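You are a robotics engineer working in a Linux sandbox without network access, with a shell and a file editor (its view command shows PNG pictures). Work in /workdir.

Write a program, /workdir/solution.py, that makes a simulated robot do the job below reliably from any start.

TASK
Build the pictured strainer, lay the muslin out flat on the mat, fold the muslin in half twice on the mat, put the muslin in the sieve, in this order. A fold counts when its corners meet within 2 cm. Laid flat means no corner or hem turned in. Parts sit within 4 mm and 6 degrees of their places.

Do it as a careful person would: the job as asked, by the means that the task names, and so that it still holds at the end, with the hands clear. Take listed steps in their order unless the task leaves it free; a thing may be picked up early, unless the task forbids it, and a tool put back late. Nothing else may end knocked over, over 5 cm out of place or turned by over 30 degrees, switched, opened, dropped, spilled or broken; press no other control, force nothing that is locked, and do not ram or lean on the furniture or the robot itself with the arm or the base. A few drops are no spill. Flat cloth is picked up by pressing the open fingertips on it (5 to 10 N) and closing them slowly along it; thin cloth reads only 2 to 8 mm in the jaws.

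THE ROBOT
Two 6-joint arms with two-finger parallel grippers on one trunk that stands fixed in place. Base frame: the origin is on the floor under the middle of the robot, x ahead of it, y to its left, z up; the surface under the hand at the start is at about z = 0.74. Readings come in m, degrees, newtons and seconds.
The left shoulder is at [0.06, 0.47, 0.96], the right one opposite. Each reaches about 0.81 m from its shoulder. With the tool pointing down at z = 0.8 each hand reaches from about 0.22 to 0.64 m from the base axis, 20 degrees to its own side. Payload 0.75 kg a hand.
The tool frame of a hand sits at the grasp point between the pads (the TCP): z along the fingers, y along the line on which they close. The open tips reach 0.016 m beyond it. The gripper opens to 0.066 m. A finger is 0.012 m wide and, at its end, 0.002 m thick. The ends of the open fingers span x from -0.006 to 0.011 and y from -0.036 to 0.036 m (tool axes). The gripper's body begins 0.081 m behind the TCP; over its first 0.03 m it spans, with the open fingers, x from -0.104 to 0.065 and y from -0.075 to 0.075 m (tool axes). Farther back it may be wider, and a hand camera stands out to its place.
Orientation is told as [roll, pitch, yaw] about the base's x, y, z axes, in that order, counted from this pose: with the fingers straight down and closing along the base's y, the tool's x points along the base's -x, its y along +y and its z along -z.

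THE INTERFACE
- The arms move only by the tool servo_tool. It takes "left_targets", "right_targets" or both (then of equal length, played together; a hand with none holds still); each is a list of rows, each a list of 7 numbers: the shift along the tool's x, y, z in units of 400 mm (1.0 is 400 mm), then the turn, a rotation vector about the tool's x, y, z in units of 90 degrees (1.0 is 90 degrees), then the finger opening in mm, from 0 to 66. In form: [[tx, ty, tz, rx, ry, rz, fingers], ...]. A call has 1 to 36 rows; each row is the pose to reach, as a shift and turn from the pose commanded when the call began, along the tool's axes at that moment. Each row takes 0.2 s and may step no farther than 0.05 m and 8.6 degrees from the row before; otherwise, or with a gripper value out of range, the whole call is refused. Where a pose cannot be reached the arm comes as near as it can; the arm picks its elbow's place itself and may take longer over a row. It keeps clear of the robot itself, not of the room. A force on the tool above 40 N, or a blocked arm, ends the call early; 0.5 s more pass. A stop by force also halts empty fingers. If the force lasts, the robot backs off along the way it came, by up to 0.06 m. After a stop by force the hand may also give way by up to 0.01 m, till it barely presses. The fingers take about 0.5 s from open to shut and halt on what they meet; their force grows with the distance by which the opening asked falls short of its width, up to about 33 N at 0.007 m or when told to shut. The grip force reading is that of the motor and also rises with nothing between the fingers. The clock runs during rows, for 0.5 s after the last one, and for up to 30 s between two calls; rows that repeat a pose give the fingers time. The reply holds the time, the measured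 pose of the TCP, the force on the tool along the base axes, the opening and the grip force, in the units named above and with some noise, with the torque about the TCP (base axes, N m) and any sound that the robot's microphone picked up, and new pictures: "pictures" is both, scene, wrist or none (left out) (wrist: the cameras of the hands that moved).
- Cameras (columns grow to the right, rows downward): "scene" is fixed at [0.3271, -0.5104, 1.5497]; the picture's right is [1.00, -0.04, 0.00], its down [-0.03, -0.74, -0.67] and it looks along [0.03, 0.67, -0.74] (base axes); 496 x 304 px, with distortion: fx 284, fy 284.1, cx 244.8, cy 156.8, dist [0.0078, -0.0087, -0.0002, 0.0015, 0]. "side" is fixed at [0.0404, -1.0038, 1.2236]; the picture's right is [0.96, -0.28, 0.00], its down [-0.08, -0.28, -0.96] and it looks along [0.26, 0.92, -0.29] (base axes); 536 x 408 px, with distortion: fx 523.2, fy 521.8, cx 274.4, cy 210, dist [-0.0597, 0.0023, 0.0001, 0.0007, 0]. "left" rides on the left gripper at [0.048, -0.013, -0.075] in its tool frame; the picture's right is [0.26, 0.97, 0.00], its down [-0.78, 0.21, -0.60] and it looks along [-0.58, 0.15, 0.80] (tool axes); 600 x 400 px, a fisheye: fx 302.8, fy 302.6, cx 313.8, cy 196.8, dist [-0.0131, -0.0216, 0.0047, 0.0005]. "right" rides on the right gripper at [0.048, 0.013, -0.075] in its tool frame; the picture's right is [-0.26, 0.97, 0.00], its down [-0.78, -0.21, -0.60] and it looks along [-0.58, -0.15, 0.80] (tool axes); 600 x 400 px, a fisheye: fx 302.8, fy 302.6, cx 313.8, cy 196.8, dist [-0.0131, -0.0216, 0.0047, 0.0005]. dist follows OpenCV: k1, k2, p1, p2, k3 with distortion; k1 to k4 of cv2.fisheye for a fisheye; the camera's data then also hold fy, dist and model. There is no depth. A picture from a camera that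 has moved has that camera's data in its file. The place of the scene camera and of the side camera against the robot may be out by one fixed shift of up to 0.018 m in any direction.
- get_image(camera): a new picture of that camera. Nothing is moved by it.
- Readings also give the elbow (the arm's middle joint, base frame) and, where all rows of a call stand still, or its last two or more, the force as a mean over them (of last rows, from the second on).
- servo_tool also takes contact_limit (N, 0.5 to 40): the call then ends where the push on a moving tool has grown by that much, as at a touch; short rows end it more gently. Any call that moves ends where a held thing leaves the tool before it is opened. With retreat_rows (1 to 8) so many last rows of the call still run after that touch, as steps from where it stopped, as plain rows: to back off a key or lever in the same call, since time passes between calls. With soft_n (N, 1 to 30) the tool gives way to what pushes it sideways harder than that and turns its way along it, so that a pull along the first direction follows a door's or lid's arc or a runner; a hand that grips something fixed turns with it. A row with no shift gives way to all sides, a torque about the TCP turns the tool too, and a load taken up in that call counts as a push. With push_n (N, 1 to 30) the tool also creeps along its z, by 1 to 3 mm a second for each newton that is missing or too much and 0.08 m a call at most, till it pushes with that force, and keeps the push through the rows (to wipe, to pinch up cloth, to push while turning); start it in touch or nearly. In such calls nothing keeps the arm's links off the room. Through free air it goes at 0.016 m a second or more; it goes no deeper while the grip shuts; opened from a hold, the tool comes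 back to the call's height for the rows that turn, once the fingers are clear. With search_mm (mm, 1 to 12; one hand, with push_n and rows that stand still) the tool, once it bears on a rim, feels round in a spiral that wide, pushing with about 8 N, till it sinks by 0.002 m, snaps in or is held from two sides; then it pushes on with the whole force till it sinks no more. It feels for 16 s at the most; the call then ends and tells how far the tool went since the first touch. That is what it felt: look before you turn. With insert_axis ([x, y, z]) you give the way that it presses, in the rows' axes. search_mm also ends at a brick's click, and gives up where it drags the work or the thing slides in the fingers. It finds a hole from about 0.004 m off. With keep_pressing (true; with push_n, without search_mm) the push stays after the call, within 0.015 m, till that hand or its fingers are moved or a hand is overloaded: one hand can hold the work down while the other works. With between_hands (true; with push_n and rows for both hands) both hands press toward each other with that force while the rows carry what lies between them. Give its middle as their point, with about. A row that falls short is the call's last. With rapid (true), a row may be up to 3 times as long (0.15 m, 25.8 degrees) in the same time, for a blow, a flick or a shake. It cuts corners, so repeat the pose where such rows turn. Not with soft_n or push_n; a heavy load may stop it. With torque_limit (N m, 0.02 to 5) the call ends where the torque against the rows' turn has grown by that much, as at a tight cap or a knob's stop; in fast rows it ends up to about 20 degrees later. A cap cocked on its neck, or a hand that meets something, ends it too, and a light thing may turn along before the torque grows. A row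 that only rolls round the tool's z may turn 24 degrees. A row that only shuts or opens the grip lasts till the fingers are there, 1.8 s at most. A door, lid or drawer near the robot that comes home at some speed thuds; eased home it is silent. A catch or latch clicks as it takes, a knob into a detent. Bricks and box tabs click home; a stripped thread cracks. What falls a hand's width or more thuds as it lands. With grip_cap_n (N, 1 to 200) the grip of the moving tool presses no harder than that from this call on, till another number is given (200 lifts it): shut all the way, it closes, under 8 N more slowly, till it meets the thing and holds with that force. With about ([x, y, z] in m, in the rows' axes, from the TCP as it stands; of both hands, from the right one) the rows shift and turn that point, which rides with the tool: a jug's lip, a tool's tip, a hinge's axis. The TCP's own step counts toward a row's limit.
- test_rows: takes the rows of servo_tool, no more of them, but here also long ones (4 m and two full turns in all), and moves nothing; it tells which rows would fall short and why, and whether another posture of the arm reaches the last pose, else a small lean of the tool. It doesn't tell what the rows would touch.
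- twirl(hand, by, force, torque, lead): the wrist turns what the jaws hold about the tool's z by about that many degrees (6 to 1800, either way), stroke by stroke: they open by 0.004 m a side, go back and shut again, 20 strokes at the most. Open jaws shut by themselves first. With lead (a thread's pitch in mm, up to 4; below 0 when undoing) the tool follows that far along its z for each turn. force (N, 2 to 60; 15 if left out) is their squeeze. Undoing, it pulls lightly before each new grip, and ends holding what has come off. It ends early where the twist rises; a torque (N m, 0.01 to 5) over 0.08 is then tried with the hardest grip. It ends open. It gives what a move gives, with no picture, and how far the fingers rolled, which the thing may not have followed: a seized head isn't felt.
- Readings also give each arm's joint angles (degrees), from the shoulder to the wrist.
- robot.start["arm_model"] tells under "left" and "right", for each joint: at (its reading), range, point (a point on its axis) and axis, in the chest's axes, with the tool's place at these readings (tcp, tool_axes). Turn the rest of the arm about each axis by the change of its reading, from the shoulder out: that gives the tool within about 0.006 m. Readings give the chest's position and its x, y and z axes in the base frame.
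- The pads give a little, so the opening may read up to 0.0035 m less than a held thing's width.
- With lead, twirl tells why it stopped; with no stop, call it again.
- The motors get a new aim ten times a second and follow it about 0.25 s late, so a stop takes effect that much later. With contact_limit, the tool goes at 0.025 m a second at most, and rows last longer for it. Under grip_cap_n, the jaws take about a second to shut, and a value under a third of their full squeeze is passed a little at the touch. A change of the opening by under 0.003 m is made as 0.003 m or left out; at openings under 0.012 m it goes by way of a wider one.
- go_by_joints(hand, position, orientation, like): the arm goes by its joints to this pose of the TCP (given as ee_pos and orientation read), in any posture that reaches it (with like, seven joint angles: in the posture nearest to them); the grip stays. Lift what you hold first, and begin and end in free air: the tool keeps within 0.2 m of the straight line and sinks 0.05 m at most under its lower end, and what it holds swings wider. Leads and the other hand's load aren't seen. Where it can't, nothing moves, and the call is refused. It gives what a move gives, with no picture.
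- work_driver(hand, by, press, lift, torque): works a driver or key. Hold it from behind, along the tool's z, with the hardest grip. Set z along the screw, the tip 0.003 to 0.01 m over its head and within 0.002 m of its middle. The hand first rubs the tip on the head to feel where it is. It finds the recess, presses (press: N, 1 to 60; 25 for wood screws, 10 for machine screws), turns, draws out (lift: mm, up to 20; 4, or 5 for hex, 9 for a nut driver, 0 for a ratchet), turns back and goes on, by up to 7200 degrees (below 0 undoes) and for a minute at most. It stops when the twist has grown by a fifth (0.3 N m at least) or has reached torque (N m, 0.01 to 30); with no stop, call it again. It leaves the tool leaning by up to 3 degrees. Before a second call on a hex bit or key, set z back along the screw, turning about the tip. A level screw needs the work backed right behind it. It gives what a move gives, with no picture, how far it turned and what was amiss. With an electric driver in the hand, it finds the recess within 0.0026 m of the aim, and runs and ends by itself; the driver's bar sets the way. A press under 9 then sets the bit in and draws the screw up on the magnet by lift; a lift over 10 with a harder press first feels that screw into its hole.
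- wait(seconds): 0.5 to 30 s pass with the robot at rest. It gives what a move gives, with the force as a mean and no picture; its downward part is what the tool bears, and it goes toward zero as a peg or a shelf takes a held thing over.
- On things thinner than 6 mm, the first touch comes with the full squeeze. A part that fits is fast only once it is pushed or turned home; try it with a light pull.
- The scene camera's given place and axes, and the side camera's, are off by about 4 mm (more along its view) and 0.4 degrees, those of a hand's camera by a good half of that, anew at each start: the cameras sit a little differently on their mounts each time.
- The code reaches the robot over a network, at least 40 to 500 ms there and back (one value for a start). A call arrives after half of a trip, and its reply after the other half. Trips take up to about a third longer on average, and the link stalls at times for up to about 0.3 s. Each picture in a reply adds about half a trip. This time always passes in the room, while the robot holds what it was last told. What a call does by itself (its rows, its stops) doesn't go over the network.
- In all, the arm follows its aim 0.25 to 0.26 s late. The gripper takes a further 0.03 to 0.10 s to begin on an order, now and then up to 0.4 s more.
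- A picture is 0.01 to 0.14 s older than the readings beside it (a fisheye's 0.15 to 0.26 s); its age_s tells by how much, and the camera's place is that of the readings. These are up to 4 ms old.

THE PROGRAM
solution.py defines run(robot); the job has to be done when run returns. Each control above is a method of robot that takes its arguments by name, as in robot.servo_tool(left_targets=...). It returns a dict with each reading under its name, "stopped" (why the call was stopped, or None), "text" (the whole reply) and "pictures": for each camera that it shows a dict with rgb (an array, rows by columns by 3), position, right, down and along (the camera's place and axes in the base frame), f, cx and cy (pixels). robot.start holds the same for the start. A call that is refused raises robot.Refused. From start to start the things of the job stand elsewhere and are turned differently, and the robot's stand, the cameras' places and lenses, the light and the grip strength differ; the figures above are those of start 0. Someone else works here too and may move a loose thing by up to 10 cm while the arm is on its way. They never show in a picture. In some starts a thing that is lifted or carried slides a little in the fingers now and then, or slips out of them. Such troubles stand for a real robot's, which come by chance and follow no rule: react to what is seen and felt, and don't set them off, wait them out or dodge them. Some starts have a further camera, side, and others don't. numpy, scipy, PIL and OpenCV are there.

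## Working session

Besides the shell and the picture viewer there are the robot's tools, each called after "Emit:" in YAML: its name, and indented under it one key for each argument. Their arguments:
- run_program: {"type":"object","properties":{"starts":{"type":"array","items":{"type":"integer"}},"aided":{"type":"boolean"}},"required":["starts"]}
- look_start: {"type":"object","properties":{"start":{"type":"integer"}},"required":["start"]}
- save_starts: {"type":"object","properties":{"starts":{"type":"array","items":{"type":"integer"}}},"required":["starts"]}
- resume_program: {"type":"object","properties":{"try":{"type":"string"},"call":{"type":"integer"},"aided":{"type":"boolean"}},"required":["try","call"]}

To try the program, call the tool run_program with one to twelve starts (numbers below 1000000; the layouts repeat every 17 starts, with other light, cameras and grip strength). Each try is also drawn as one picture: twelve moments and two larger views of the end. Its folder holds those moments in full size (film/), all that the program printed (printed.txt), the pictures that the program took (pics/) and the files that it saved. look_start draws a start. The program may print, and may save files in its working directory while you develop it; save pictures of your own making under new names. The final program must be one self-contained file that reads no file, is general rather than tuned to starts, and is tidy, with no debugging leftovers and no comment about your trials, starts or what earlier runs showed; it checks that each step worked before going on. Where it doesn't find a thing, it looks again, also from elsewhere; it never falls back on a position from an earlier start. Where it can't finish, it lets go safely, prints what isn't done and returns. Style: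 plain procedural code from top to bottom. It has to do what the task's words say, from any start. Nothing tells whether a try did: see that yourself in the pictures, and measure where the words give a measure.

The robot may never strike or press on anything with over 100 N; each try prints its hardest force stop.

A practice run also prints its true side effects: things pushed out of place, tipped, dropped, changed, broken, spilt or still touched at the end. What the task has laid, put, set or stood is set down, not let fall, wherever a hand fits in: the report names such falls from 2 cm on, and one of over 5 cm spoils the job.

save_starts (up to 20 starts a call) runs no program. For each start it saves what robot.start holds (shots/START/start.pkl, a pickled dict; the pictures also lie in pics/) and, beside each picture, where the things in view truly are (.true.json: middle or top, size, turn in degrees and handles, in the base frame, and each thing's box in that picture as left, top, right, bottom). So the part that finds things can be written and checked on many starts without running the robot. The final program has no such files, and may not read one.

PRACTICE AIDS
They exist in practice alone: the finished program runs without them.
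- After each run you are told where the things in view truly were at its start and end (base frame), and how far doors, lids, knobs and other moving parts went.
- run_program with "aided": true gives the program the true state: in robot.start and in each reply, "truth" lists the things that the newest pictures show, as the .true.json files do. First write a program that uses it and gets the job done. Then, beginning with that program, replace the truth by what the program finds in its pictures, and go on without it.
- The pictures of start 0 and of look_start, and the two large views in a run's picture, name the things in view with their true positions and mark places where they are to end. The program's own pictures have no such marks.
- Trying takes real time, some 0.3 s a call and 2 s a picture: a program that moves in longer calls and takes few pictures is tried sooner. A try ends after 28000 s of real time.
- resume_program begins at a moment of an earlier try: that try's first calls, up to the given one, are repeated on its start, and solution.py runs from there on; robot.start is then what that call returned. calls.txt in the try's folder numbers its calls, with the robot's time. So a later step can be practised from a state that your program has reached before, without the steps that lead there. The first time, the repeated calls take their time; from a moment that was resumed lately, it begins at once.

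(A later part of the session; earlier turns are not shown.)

```bash
cd /workdir && wc -l src/*.py *.py && cat mk && cat src/10_geom.py src/20_arm.py
```

```text
    94 src/10_geom.py
   261 src/20_arm.py
   181 src/30_vision.py
   101 src/35_filter.py
   156 src/40_space.py
    49 src/45_map.py
   111 src/60_cloth.py
   293 src/65_handle.py
    53 src/70_fold.py
   133 an.py
    22 c1.py
    36 c2.py
    24 cal1.py
    23 cal2.py
    29 col.py
    31 dev.py
    68 devc.py
    14 f1.py
    48 fake.py
    38 fr.py
    31 k1.py
    11 k2.py
    21 m1.py
     8 m2.py
     8 m3.py
     9 mm.py
    12 mont.py
    42 rp.py
    12 s1.py
  1421 solution.py
    24 t1.py
    33 t2.py
    39 t3.py
    87 t4.py
    23 t5.py
    25 t6.py
    15 z1.py
  3586 total
#!/bin/bash
cat src/[1-8]*.py devc.py "$@" dev.py > solution.py && python3 -c "import ast;ast.parse(open('solution.py').read())"
import cv2
import numpy as np

TABLE, TABLE_EDGE = 0.74, 0.222
HANDS = ("left", "right")
SIDES = {"left": 1.0, "right": -1.0}
DOWN = np.diag([-1.0, 1.0, -1.0])
UP = np.array([0.0, 0.0, 1.0])


class GiveUp(Exception):
    """A step cannot be finished."""


# ---------------------------------------------------------------- poses

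def rot(vector):
    return cv2.Rodrigues(np.asarray(vector, float))[0]


def rotvec(R):
    skew = np.array([R[2, 1] - R[1, 2], R[0, 2] - R[2, 0], R[1, 0] - R[0, 1]]) / 2
    sine, cosine = np.linalg.norm(skew), (np.trace(R) - 1) / 2
    if cosine < -0.99:
        return cv2.Rodrigues(np.ascontiguousarray(R))[0].ravel()
    return skew * np.arctan2(sine, cosine) / max(sine, 1e-15)


def pose(R=np.eye(3), p=(0, 0, 0)):
    T = np.eye(4)
    T[:3, :3], T[:3, 3] = R, p
    return T


def inv(T):
    return pose(T[:3, :3].T, -T[:3, :3].T @ T[:3, 3])


def apply(T, points):
    return np.asarray(points, float) @ T[:3, :3].T + T[:3, 3]


def from6(v):
    return pose(rot(v[3:]), v[:3])


def to6(T):
    return np.r_[T[:3, 3], rotvec(T[:3, :3])]


def upright(x, y, z, yaw=0.0):
    return pose(rot(UP * yaw), (x, y, z))


def shifted(T, shift):
    return pose(T[:3, :3], T[:3, 3] + shift)


def raised(T, height):
    return shifted(T, UP * height)


def yaw_of(T):
    return np.arctan2(T[1, 0], T[0, 0])


def wrap(angle, period=2 * np.pi):
    return (angle + period / 2) % period - period / 2


def unit(v):
    return v / (np.linalg.norm(v, axis=-1, keepdims=True) + 1e-12)


def heading(angle):
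    return np.array([np.cos(angle), np.sin(angle), 0.0])


def bearing(v):
    return np.arctan2(v[1], v[0])


def tool_axes(yaw=0.0, pitch=0.0, roll=0.0):
    return rot(UP * yaw) @ rot([0, pitch, 0]) @ rot([roll, 0, 0]) @ DOWN


def between(A, B, share):
    turn = rotvec(A[:3, :3].T @ B[:3, :3])
    return pose(A[:3, :3] @ rot(turn * share), A[:3, 3] + (B[:3, 3] - A[:3, 3]) * share)


def spread(*sigmas):
    return np.diag(np.concatenate([np.atleast_1d(s) for s in sigmas]) ** 2.0)


# ---------------------------------------------------------------- arms

JOINTS = [0, 1, 3, 4, 5, 6]
OPEN = 66.0
STIFFNESS = np.degrees([4.2, 4.2, 3.8, 2.2, 2.2, 2.2])


def chain(arm, q):
    """The tool's pose at the joint angles q, and its Jacobian."""
    T, points, axes = np.eye(4), [], []
    for axis, point, turn in zip(arm["axes"], arm["points"], q - arm["at"]):
        points.append(apply(T, point))
        axes.append(T[:3, :3] @ axis)
        R = rot(axis * turn)
        T = T @ pose(R, point - R @ point)
    T = T @ arm["tool"]
    return T, np.c_[np.cross(axes, T[:3, 3] - np.array(points)), axes].T


def solve_joints(arm, T, q):
    """Joint angles near q that put the tool at T, or None."""
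    for _ in range(40):
        now, J = chain(arm, q)
        miss = np.r_[T[:3, 3] - now[:3, 3], rotvec(T[:3, :3] @ now[:3, :3].T)]
        if np.abs(miss).max() < 2e-6:
            return q
        step = np.linalg.solve(J.T @ J + 1e-7 * np.eye(6), J.T @ miss)
        q = q + step * min(1.0, 0.3 / np.abs(step).max())
        q[2] = max(q[2], np.radians(13.0))
    return None


def fresh_joints(arm, T):
    """Joint angles for T with the elbow up and the wrist bent down, or None."""
    side = SIDES[arm["hand"]]
    way = bearing(apply(T, [0, 0, -0.2]) - arm["points"][1])
    roll = wrap(np.arctan2(-T[0, 1], T[1, 1]) - way)
    return solve_joints(arm, T, np.array([-side * way, 0.3, 1.3, 0.0, 1.3, side * roll]))


def reachable(arm, T):
    q = fresh_joints(arm, T)
    return (q is not None and q[2] > np.radians(30.0) and q[4] > np.radians(15.0)
            and bool(np.all((q > arm["range"][:, 0] + 0.1) & (q < arm["range"][:, 1] - 0.1))))


def within_reach(arm, T):
    """T, drawn toward the shoulder if the arm is too short for it."""
    span = apply(T, [0, 0, -0.2]) - arm["points"][1]
    return shifted(T, -unit(span) * max(np.linalg.norm(span) - 0.598, 0.0))


def new_arm(start, hand):
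    model, chest = start["arm_model"][hand], np.array(start["chest position"])
    axes = rot(rotvec(np.array(model["tool_axes"]).T @ DOWN)) @ DOWN
    return {"hand": hand, "at": np.radians(model["at"])[JOINTS], "range": np.radians(model["range"])[JOINTS],
            "axes": unit(np.array(model["axis"])[JOINTS]), "points": np.array(model["point"])[JOINTS] + chest,
            "tool": pose(axes, np.array(model["tcp"]) + chest),
            "trim": np.zeros((2, 6)), "load": 0.0, "grip": OPEN, "lost_aim": True}


def take_readings(w, reply):
    w["reply"] = reply
    for hand in HANDS:
        arm = w[hand]
        roll, pitch, yaw = np.radians(reply[hand + "_orientation"])
        arm["read"] = pose(tool_axes(yaw, pitch, roll), reply[hand + "_ee_pos"])
        coarse = np.radians(reply[hand + "_joint angles"])[JOINTS]
        fine = solve_joints(arm, arm["read"], coarse)
        arm["q"] = fine if fine is not None and np.abs(fine - coarse).max() < 0.02 else coarse
        arm["opening"] = reply[hand + "_opening"]
        arm["force"] = np.array(reply.get(hand + "_mean force", reply[hand + "_wrist_force"]))


def arm_errors(w, hand, state=None):
    """What the filter holds of an arm: its joints' errors, its camera mount's error, and its height error."""
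    own = (w["state"] if state is None else state)[13 * HANDS.index(hand):]
    return own[:6], own[6:12], own[12]


def tool(w, hand, q=None, state=None):
    """Where the tool truly is at these joint readings."""
    joints, _, height = arm_errors(w, hand, state)
    return raised(chain(w[hand], (w[hand]["q"] if q is None else q) + joints)[0], height)


def readings_for(w, hand, T, near):
    """The joint readings at which the tool truly is at T."""
    joints, _, height = arm_errors(w, hand)
    q = solve_joints(w[hand], within_reach(w[hand], raised(T, -height)), near + joints)
    if q is None:
        raise GiveUp("the %s arm cannot reach %s" % (hand, np.round(T[:3, 3], 2)))
    return q - joints


def reset_aim(w, hand, target=None):
    """Go to a pose in free air by an absolute command, after which the arm's aim is known again."""
    arm = w[hand]
    q = arm["q"] if target is None else readings_for(w, hand, target, arm["q"])
    q = q - softness(arm, q)[0]
    aim = chain(arm, q)[0]
    R = aim[:3, :3] @ DOWN
    angles = np.degrees([np.arctan2(R[2, 1], R[2, 2]), -np.arcsin(R[2, 0]), np.arctan2(R[1, 0], R[0, 0])])
    take_readings(w, w["robot"].go_by_joints(hand=hand, position=aim[:3, 3].tolist(), orientation=angles.tolist(),
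                                             like=np.insert(np.degrees(q), 2, 0.0).tolist()))
    arm["aim"], arm["lost_aim"] = aim, False


def regain_aims(w, hands):
    for hand in hands:
        if w[hand]["lost_aim"]:
            reset_aim(w, hand)


def play(w, aims, grips, **options):
    """Send each hand's list of aims and openings; tell whether they all ran."""
    count = len(next(iter(aims.values())))
    for first in range(0, count, 36):
        rows = {}
        for hand in aims:
            steps = [to6(inv(w[hand]["aim"]) @ T) for T in aims[hand][first:first + 36]]
            rows[hand + "_targets"] = [[*map(float, v[:3] / 0.4), *map(float, v[3:] / (np.pi / 2)), float(g)]
                                       for v, g in zip(steps, grips[hand][first:])]
        shown = options.get("pictures", "none") if first + 36 >= count else "none"
        reply = w["robot"].servo_tool(**rows, **{**options, "pictures": shown})
        take_readings(w, reply)
        for hand in aims:
            arm = w[hand]
            arm["aim"], arm["grip"] = aims[hand][:first + 36][-1], grips[hand][:first + 36][-1]
            if reply["stopped"] or "push_n" in options or hand + " hand out of reach" in reply["text"]:
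                arm["aim"], arm["lost_aim"] = arm["read"], True
            if reply["stopped"]:
                arm["grip"] = grips[hand][0]
        if reply["stopped"]:
            return False
    return True


def split_turn(arm, T):
    """A tool's lean as a rotation vector, and its yaw counted from the way that the arm reaches out."""
    lean = unit(np.cross(-UP, T[:3, 2])) * np.arccos(np.clip(-T[2, 2], -1, 1))
    R, way = rot(-lean) @ T[:3, :3], bearing(apply(T, [0, 0, -0.2]) - arm["points"][1])
    return np.r_[lean[:2], way + wrap(np.arctan2(-R[0, 1], R[1, 1]) - way)]


def turn_between(arm, A, B):
    return np.linalg.norm(split_turn(arm, B) - split_turn(arm, A))


def swung(arm, A, B, share):
    """A pose on the way from A to B, turning the way round that the wrist allows."""
    turn = split_turn(arm, A) * (1 - share) + split_turn(arm, B) * share
    return pose(rot([turn[0], turn[1], 0.0]) @ tool_axes(turn[2]), A[:3, 3] + (B[:3, 3] - A[:3, 3]) * share)


def lay_path(w, starts, goals, step):
    """Cut the straight lines through each hand's goals into rows, the same number for all hands."""
    paths = {hand: [starts[hand]] for hand in goals}
    for leg in range(len(next(iter(goals.values())))):
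        ends = {hand: (paths[hand][-1], goals[hand][leg]) for hand in goals}
        count = max(max(np.linalg.norm(B[:3, 3] - A[:3, 3]) / step, turn_between(w[hand], A, B) / min(0.125, step * 6))
                    for hand, (A, B) in ends.items())
        count = max(int(np.ceil(count)), 1)
        for hand, (A, B) in ends.items():
            paths[hand] += [swung(w[hand], A, B, k / count) for k in range(1, count + 1)]
    for path in paths.values():
        path.insert(-1, between(path[-2], path[-1], 0.7))
    return paths


def softness(arm, q):
    """How far each joint sags under gravity, and how far it trails its aim because of friction."""
    shoulder, elbow, wrist = -chain(arm, q)[1][2, [1, 2, 4]]
    torque = 19.1 * shoulder - 7.6 * elbow - 7.2 * wrist + arm["load"] * shoulder
    sag = np.array([0.0, 0.1 + 0.19 * torque, 0.25, 0.0, 0.05, 0.0])
    drag = np.array([0.12, 0.48 + 0.096 * abs(torque), 0.46, 0.08, 0.26, 0.11])
    return np.radians(sag), np.radians(drag)


def lead_friction(w, hand, path, force):
    """Aims that make the joints follow the path in spite of their friction, and the ways they turn last."""
    arm = w[hand]
    q, slack, way, angles, ways = arm["q"], arm["q"], np.zeros(6), [], []
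    for T in path:
        q = readings_for(w, hand, T, q)
        moving = np.abs(q - slack) > 0.001
        way = np.where(moving, np.sign(q - slack), way)
        slack = np.where(moving, q - way * 0.001, slack)
        angles.append(q)
        ways.append(way)
    ways[0] = ways[1]
    aims = []
    for q, turning in zip(angles + [angles[-1]] * 2, ways + [way, 0 * way]):
        sag, drag = softness(arm, q)
        trim = arm["trim"].mean(0) + turning * (arm["trim"][1] - arm["trim"][0]) / 2
        push = -force * chain(arm, q)[1][2] / STIFFNESS
        aims.append(chain(arm, q - sag + turning * drag + trim + push)[0])
    return aims, angles[-1], way


def pressing_aim(arm, q, force):
    """The aim that makes the tool, when it rests on something at the joint readings q, bear down with this force."""
    sag, drag = softness(arm, q)
    torques = -force * chain(arm, q)[1][2]
    return chain(arm, q - sag + torques / STIFFNESS + 0.5 * drag * (np.arange(6) == 1))[0]


def within_row_limits(w, aims):
    """Put in extra rows wherever a step is too long for one."""
    out = {hand: [w[hand]["aim"]] for hand in aims}
    for row in range(len(next(iter(aims.values())))):
        sizes = [to6(inv(out[hand][-1]) @ aims[hand][row]) for hand in aims]
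        count = 1 + int(max(max(np.linalg.norm(v[:3]) / 0.048, np.linalg.norm(v[3:]) / 0.145) for v in sizes))
        for hand in aims:
            last = out[hand][-1]
            out[hand] += [between(last, aims[hand][row], k / count) for k in range(1, count + 1)]
    return {hand: rows[1:] for hand, rows in out.items()}


def move_hands(w, goals, step=0.035, grip=None, learn=False, force=0.0, **options):
    """Move the tools along straight lines through their goals; tell whether the move ran to its end."""
    paths = lay_path(w, {hand: tool(w, hand) for hand in goals}, goals, step)
    plans = {hand: lead_friction(w, hand, paths[hand], force) for hand in goals}
    aims = within_row_limits(w, {hand: plans[hand][0] for hand in goals})
    grips = {hand: [w[hand]["grip"] if grip is None else grip] * len(aims[hand]) for hand in goals}
    done = play(w, aims, grips, **options)
    for hand, (_, wanted, way) in plans.items():
        arm = w[hand]
        if done and learn and not arm["lost_aim"]:
            limit = 0.6 * softness(arm, wanted)[1] + 0.001
            arm["trim"] = np.clip(arm["trim"] + 0.5 * (wanted - arm["q"]) * np.array([way < 0, way > 0]), -limit, limit)
    return done


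def move(w, hand, *goals, **options):
    return move_hands(w, {hand: list(goals)}, **options)


def miss_of(w, hand, goal, point=(0, 0, 0)):
    """How far a point that rides with the tool is from its goal."""
    return apply(tool(w, hand), point) - apply(goal, point)


def settle(w, hand, goal, tolerance=0.001, point=(0, 0, 0), tries=4, **options):
    """Creep to the goal in free air until the readings agree with it."""
    for _ in range(tries):
        miss = miss_of(w, hand, goal, point)
        if np.linalg.norm(miss * [1, 1, 0.5]) < tolerance:
            return True
        move(w, hand, goal, step=0.008, learn=True, **options)
    return False


def set_grip(w, hand, opening, rows=3, **options):
    """Change the opening evenly over some rows while the arm stands still."""
    arm = w[hand]
    first = min(arm["opening"] * 1000, OPEN) if rows > 3 else opening
    grips = list(np.linspace(first, opening, rows))
    return play(w, {hand: [arm["aim"]] * rows}, {hand: grips}, **options)
```

```bash
cd /workdir && cat src/30_vision.py src/35_filter.py
```

```text
# ---------------------------------------------------------------- cameras

FINGER = np.array([[0.009, 0, 0.014], [0.009, 0.002, 0.014], [-0.004, 0, 0.016], [-0.004, 0.002, 0.016],
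                   [0.021, 0.022, -0.041], [0.019, 0, -0.041], [-0.014, 0, -0.058], [-0.012, 0, -0.068],
                   [-0.012, 0.022, -0.068], [0.02, 0.022, -0.068]])
KNUCKLE = np.array([[0.0155 + 0.014 * np.cos(a), y, -0.055 + 0.014 * np.sin(a)]
                    for a in np.arange(12) * np.pi / 6 for y in (0, 0.024)]
                   + [[x, y, -0.072] for x in (-0.01, 0.026) for y in (0, 0.03)])


def project(view, points):
    """Pixels of points given in the frame of a fisheye camera."""
    radius = np.hypot(points[..., 0], points[..., 1]) + 1e-12
    angle, k = np.minimum(np.arctan2(radius, points[..., 2]), 1.5), view["dist"]
    square = angle * angle
    scale = angle * (1 + square * (k[0] + square * (k[1] + square * (k[2] + square * k[3])))) / radius
    return np.stack([view["f"] * scale * points[..., 0] + view["cx"],
                     view["fy"] * scale * points[..., 1] + view["cy"]], -1)


def pixels(view, points):
    """Pixels of points given in the base frame."""
    return project(view, apply(inv(view["camera"]), points))


def sight_lines(view, uv):
    """Directions, in the base frame, in which pixels look."""
    x, y = (uv[..., 0] - view["cx"]) / view["f"], (uv[..., 1] - view["cy"]) / view["fy"]
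    radius, k = np.hypot(x, y) + 1e-12, view["dist"]
    angle = radius
    for _ in range(6):
        angle = radius / (1 + k[0] * angle ** 2 + k[1] * angle ** 4 + k[2] * angle ** 6 + k[3] * angle ** 8)
    local = np.stack([np.sin(angle) * x / radius, np.sin(angle) * y / radius, np.cos(angle)], -1)
    return local @ view["camera"][:3, :3].T


def sample(image, uv, how=cv2.INTER_LINEAR):
    uv = uv.astype(np.float32)
    return cv2.remap(image, uv[..., 0], uv[..., 1], how)


def disc(radius):
    return cv2.getStructuringElement(cv2.MORPH_ELLIPSE, (2 * radius + 1, 2 * radius + 1))


def hide(view, points, margin=3):
    """Mark the convex body with these corners (camera frame) as blocking the view."""
    i, j = np.triu_indices(len(points), 1)
    dense = np.vstack([points[i] + (points[j] - points[i]) * share for share in np.linspace(0, 1, 7)])
    dense = dense[dense[:, 2] > 0.1 * np.linalg.norm(dense, axis=1)]
    if len(dense) > 2:
        blocked = np.zeros_like(view["free"])
        cv2.fillConvexPoly(blocked, cv2.convexHull(project(view, dense).astype(np.int32)), 1)
        view["free"][cv2.dilate(blocked, disc(margin)) > 0] = 0


def mount(w, hand, state=None):
    """The pose of a hand's camera in its tool frame."""
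    return w[hand]["mount"] @ from6(arm_errors(w, hand, state)[1])


def camera_pose(w, view, state=None):
    return tool(w, view["hand"], view["q"], state) @ mount(w, view["hand"], state)


def make_view(w, hand, picture):
    """A hand camera's picture with its pose and the mask of what the fingers leave free."""
    view = dict(picture, hand=hand, q=w[hand]["q"], opening=w[hand]["opening"])
    view["smooth"] = cv2.GaussianBlur(picture["rgb"].astype(np.float32), (0, 0), 0.7)
    rows, columns = np.indices(picture["rgb"].shape[:2])
    view["free"] = (np.hypot(columns - view["cx"], rows - view["cy"]) < view["f"]).astype(np.uint8)
    view["camera"] = camera_pose(w, view)
    for side in (-1, 1):
        for body in (FINGER, KNUCKLE):
            hide(view, apply(inv(mount(w, hand)), (body + [0, view["opening"] / 2, 0]) * [1, side, 1]), 5)
    return view


def look(w, hand):
    return make_view(w, hand, w["robot"].get_image(camera=hand)["pictures"][hand])


def viewpoint(w, hand, target, distance, yaw=0.0, pitch=0.3, roll=0.0, ahead=0.33):
    """The tool's pose from which its camera sees the target this far off, a little ahead of the fingertips."""
    R = tool_axes(yaw, pitch, roll)
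    in_tool = w[hand]["mount"][:3, 3] + distance * np.array([-np.sin(ahead), 0.0, np.cos(ahead)])
    return pose(R, np.asarray(target, float) - R @ (in_tool * [1, 0, 1]))


# ---------------------------------------------------------------- outlines
# An outline is an array of rows: a point, the tangent there (counter-clockwise round the thing,
# as the camera sees it), and the way in which the colour changes outward (zero for any way).

ANY, BRIGHTER = np.zeros(3), np.ones(3) / 3 ** 0.5
BLUER = np.array([-1.0, 0.0, 1.0]) / 2 ** 0.5
GREENER = np.array([-1.0, 2.0, -1.0]) / 6 ** 0.5


def line(a, b, colour, step=0.005):
    a, b = np.asarray(a, float), np.asarray(b, float)
    count = max(int(np.linalg.norm(b - a) / step), 2)
    share = (np.arange(count)[:, None] + 0.5) / count
    return np.c_[a + share * (b - a), np.tile(unit(b - a), (count, 1)), np.tile(colour, (count, 1))]


def circle(middle, radius, colour, count=24):
    angle = (np.arange(count) + 0.5) * 2 * np.pi / count
    out = np.c_[np.cos(angle), np.sin(angle), np.zeros(count)]
    return np.c_[np.asarray(middle) + radius * out, np.cross(UP, out), np.tile(colour, (count, 1))]


def facing(outline, eye):
    """Which points of a level outline have their outer side turned to the eye."""
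    return (np.cross(outline[:, 3:6], UP) * (eye - outline[:, :3])).sum(1) > 0


def rectangle(half_x, half_y, z, colour, step=0.005):
    corners = np.array([[half_x, half_y, z], [-half_x, half_y, z], [-half_x, -half_y, z], [half_x, -half_y, z]])
    return np.vstack([line(corners[k - 1], corners[k], colour, step) for k in range(4)])


def silhouette(top, height, eye):
    """The outline of an upright solid with this top edge: its foot on the near side, its top on the far."""
    outline = top.copy()
    outline[facing(top, eye), 2] -= height
    return outline


def flanks(radius, low, high, eye, colour, step=0.003):
    """The two straight edges of an upright cylinder's outline."""
    spread_angle = np.arccos(min(radius / np.hypot(eye[0], eye[1]), 1.0))
    right, left = (radius * heading(bearing(eye) + side * spread_angle) for side in (1, -1))
    return np.vstack([line(right + UP * low, right + UP * high, colour, step),
                      line(left + UP * high, left + UP * low, colour, step)])


def find_edges(view, T, outline, reach):
    """Look for each outline point's edge up to `reach` pixels across it; T puts the outline in the camera frame."""
    points = apply(T, outline[:, :3])
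    uv = project(view, points)
    along = unit(project(view, points + 1e-4 * outline[:, 3:6] @ T[:3, :3].T) - uv)
    out = along[:, ::-1] * [-1, 1]
    offsets = np.arange(-reach - 1, reach + 1.1, 0.5)
    grid = uv[:, None] + offsets[None, :, None] * out[:, None]
    profile = sum(sample(view["smooth"], grid + k * along[:, None], cv2.INTER_CUBIC) for k in (-1, 0, 1)) / 3
    free = sample(view["free"], grid, cv2.INTER_NEAREST) > 0
    change = profile[:, 2:] - profile[:, :-2]
    strength = np.where(outline[:, 6:].any(1)[:, None], (change * outline[:, None, 6:]).sum(2),
                        np.linalg.norm(change, axis=2))
    before, here, after = strength[:, :-2], strength[:, 1:-1], strength[:, 2:]
    offsets = offsets[2:-2]
    peaks = (here > before) & (here >= after) & (here > 3.0) & free[:, :-4] & free[:, 4:]
    score = np.sqrt(np.abs(here)) * peaks * np.exp(-0.5 * (offsets / reach) ** 2)
    best = np.arange(len(uv)), score.argmax(1)
    offset = offsets[best[1]] + 0.25 * (before - after)[best] / np.minimum((before - 2 * here + after)[best], -1e-6)
    seen = free[:, free.shape[1] // 2] & (points[:, 2] > 0)
    return uv + offset[:, None] * out, out, seen & (score[best] > 0), seen


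def fit_outline(view, guess, shape, doubt, reaches):
    """Fit a thing's pose in the camera frame to the picture's edges, given a guess and its covariance."""
    T, prior = guess, np.linalg.inv(doubt)
    information, error, seen = np.zeros((6, 6)), np.zeros(0), np.zeros(0)
    for reach in reaches:
        outline = shape(inv(T)[:3, 3])
        edge, out, found, seen = find_edges(view, T, outline, reach)

        def errors(trial):
            return ((project(view, apply(trial, outline[found, :3])) - edge[found]) * out[found]).sum(1)

        for _ in range(3):
            error = errors(T)
            J = np.stack([(errors(T @ from6(d * 1e-6)) - error) / 1e-6 for d in np.eye(6)], 1)
            weight = 1 / (1 + (error / (0.25 * reach)) ** 2) / (0.35 * reach) ** 2
            information = J.T @ (J * weight[:, None])
            T = T @ from6(-np.linalg.solve(information + prior, J.T @ (weight * error) + prior @ to6(inv(guess) @ T)))
        error = errors(T)
    hits = int((np.abs(error) < 0.8).sum())
    return {"pose": T, "information": information, "hits": hits, "share": hits / max(seen.sum(), 1)}


# ---------------------------------------------------------------- calibration
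# One Kalman filter holds, for each arm, its six joint errors, the error of its camera's mount
# and that of its height over the table, and for each thing that stands upright its place (x, y, z of its top) and its turn.

ARM_DOUBT = np.r_[np.radians([0.8, 0.8, 0.8, 2.0, 2.0, 2.0]), [0.003] * 3, np.radians([0.3] * 3), 0.008]
JITTER = spread([0.0004] * 3, np.radians([0.1] * 3))


def new_world(robot):
    start = robot.start
    w = {"robot": robot, "state": np.zeros(26), "doubt": spread(ARM_DOUBT, ARM_DOUBT), "slots": {}, "blocks": {}}
    for hand in HANDS:
        w[hand] = new_arm(start, hand)
    take_readings(w, start)
    for hand in HANDS:
        picture = start["pictures"][hand]
        left, _, right = np.linalg.svd(np.c_[picture["right"], picture["down"], picture["along"]])
        w[hand]["mount"] = inv(w[hand]["read"]) @ pose(left @ right, picture["position"])
        w[hand]["aim"] = w[hand]["read"]
    return w


def place_of(w, name, state=None):
    first = w["slots"][name]
    return upright(*(w["state"] if state is None else state)[first:first + 4])


def assume(w, name, T, across=0.015, height=0.0004, turn=0.1):
    """Start afresh with a thing at about this pose."""
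    if name not in w["slots"]:
        w["slots"][name] = len(w["state"])
        w["state"], w["doubt"] = np.pad(w["state"], (0, 4)), np.pad(w["doubt"], (0, 4))
    own = slice(w["slots"][name], w["slots"][name] + 4)
    w["state"][own] = [*T[:3, 3], yaw_of(T)]
    w["doubt"][own, :] = w["doubt"][:, own] = 0
    w["doubt"][own, own] = spread([across, across, height, turn])


def loosen(w, name, across, turn):
    """Allow for a thing having been nudged."""
    own = slice(w["slots"][name], w["slots"][name] + 4)
    w["doubt"][own, own] += spread([across, across, 0.0, turn])


def linearise(w, view, predict, state):
    """A predicted pose in the camera frame, how it changes with the state, and its scatter from picture to picture."""
    T = predict(state)
    J = np.zeros((6, len(state)))
    first = 13 * HANDS.index(view["hand"])
    for k in [*range(first, first + 13), *range(26, len(state))]:
        nudged = state.copy()
        nudged[k] += 1e-6
        J[:, k] = to6(inv(T) @ predict(nudged)) / 1e-6
    in_tool = mount(w, view["hand"], state) @ T
    wrist = pose(p=(0, 0, -0.1))
    G = np.stack([to6(inv(in_tool) @ wrist @ from6(d * 1e-6) @ inv(wrist) @ in_tool) / 1e-6 for d in np.eye(6)], 1)
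    return T, J, G @ JITTER @ G.T


def reaches_for(view, T, doubt, shape):
    """Search widths in pixels, from what the doubt allows down to a fine one."""
    points = shape(inv(T)[:3, 3])[::7, :3]
    root = np.linalg.cholesky(doubt + 1e-14 * np.eye(6))
    shifts = [project(view, apply(T @ from6(column), points)) - project(view, apply(T, points)) for column in root.T]
    width = 2.5 * np.median(np.sqrt(sum((shift ** 2).sum(1) for shift in shifts)))
    return [reach for reach in (18, 12, 8, 5) if reach < 1.5 * width] + [4, 3, 2, 2]


def absorb(w, view, predict, fit, scattered=True):
    """Update the filter with a fitted pose, unless it is too far from what was expected."""
    state = w["state"].copy()
    for _ in range(3):
        T, J, scatter = linearise(w, view, predict, state)
        weight = fit["information"] @ np.linalg.inv(np.eye(6) + scattered * scatter @ fit["information"])
        weight = weight @ np.linalg.inv(np.eye(6) + J @ w["doubt"] @ J.T @ weight)
        surprise = to6(inv(T) @ fit["pose"]) + J @ (state - w["state"])
        gain = w["doubt"] @ J.T @ weight
        state = w["state"] + gain @ surprise
    fit["surprise"] = float(surprise @ weight @ surprise)
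    if fit["surprise"] > 45:
        return False
    doubt = w["doubt"] - gain @ J @ w["doubt"]
    w["state"], w["doubt"] = state, (doubt + doubt.T) / 2
    view["camera"] = camera_pose(w, view)
    return True


def observe(w, view, name, shape, share=0.6, hits=25):
    """Fit an upright thing where it is expected in the view, and learn from it; tell whether it was there."""
    def predict(state):
        return inv(camera_pose(w, view, state)) @ place_of(w, name, state)

    guess, J, scatter = linearise(w, view, predict, w["state"])
    doubt = J @ w["doubt"] @ J.T + scatter
    fit = fit_outline(view, guess, shape, doubt, reaches_for(view, guess, doubt, shape))
    good = fit["share"] >= share and fit["hits"] >= hits and absorb(w, view, predict, fit)
    w["last_fit"] = fit  # DEV
    print("observe", name, view["hand"], good, fit["hits"], round(fit["share"], 2), round(fit.get("surprise", -1), 1), w["state"][w["slots"][name]:][:4])  # DEV
    return good
```

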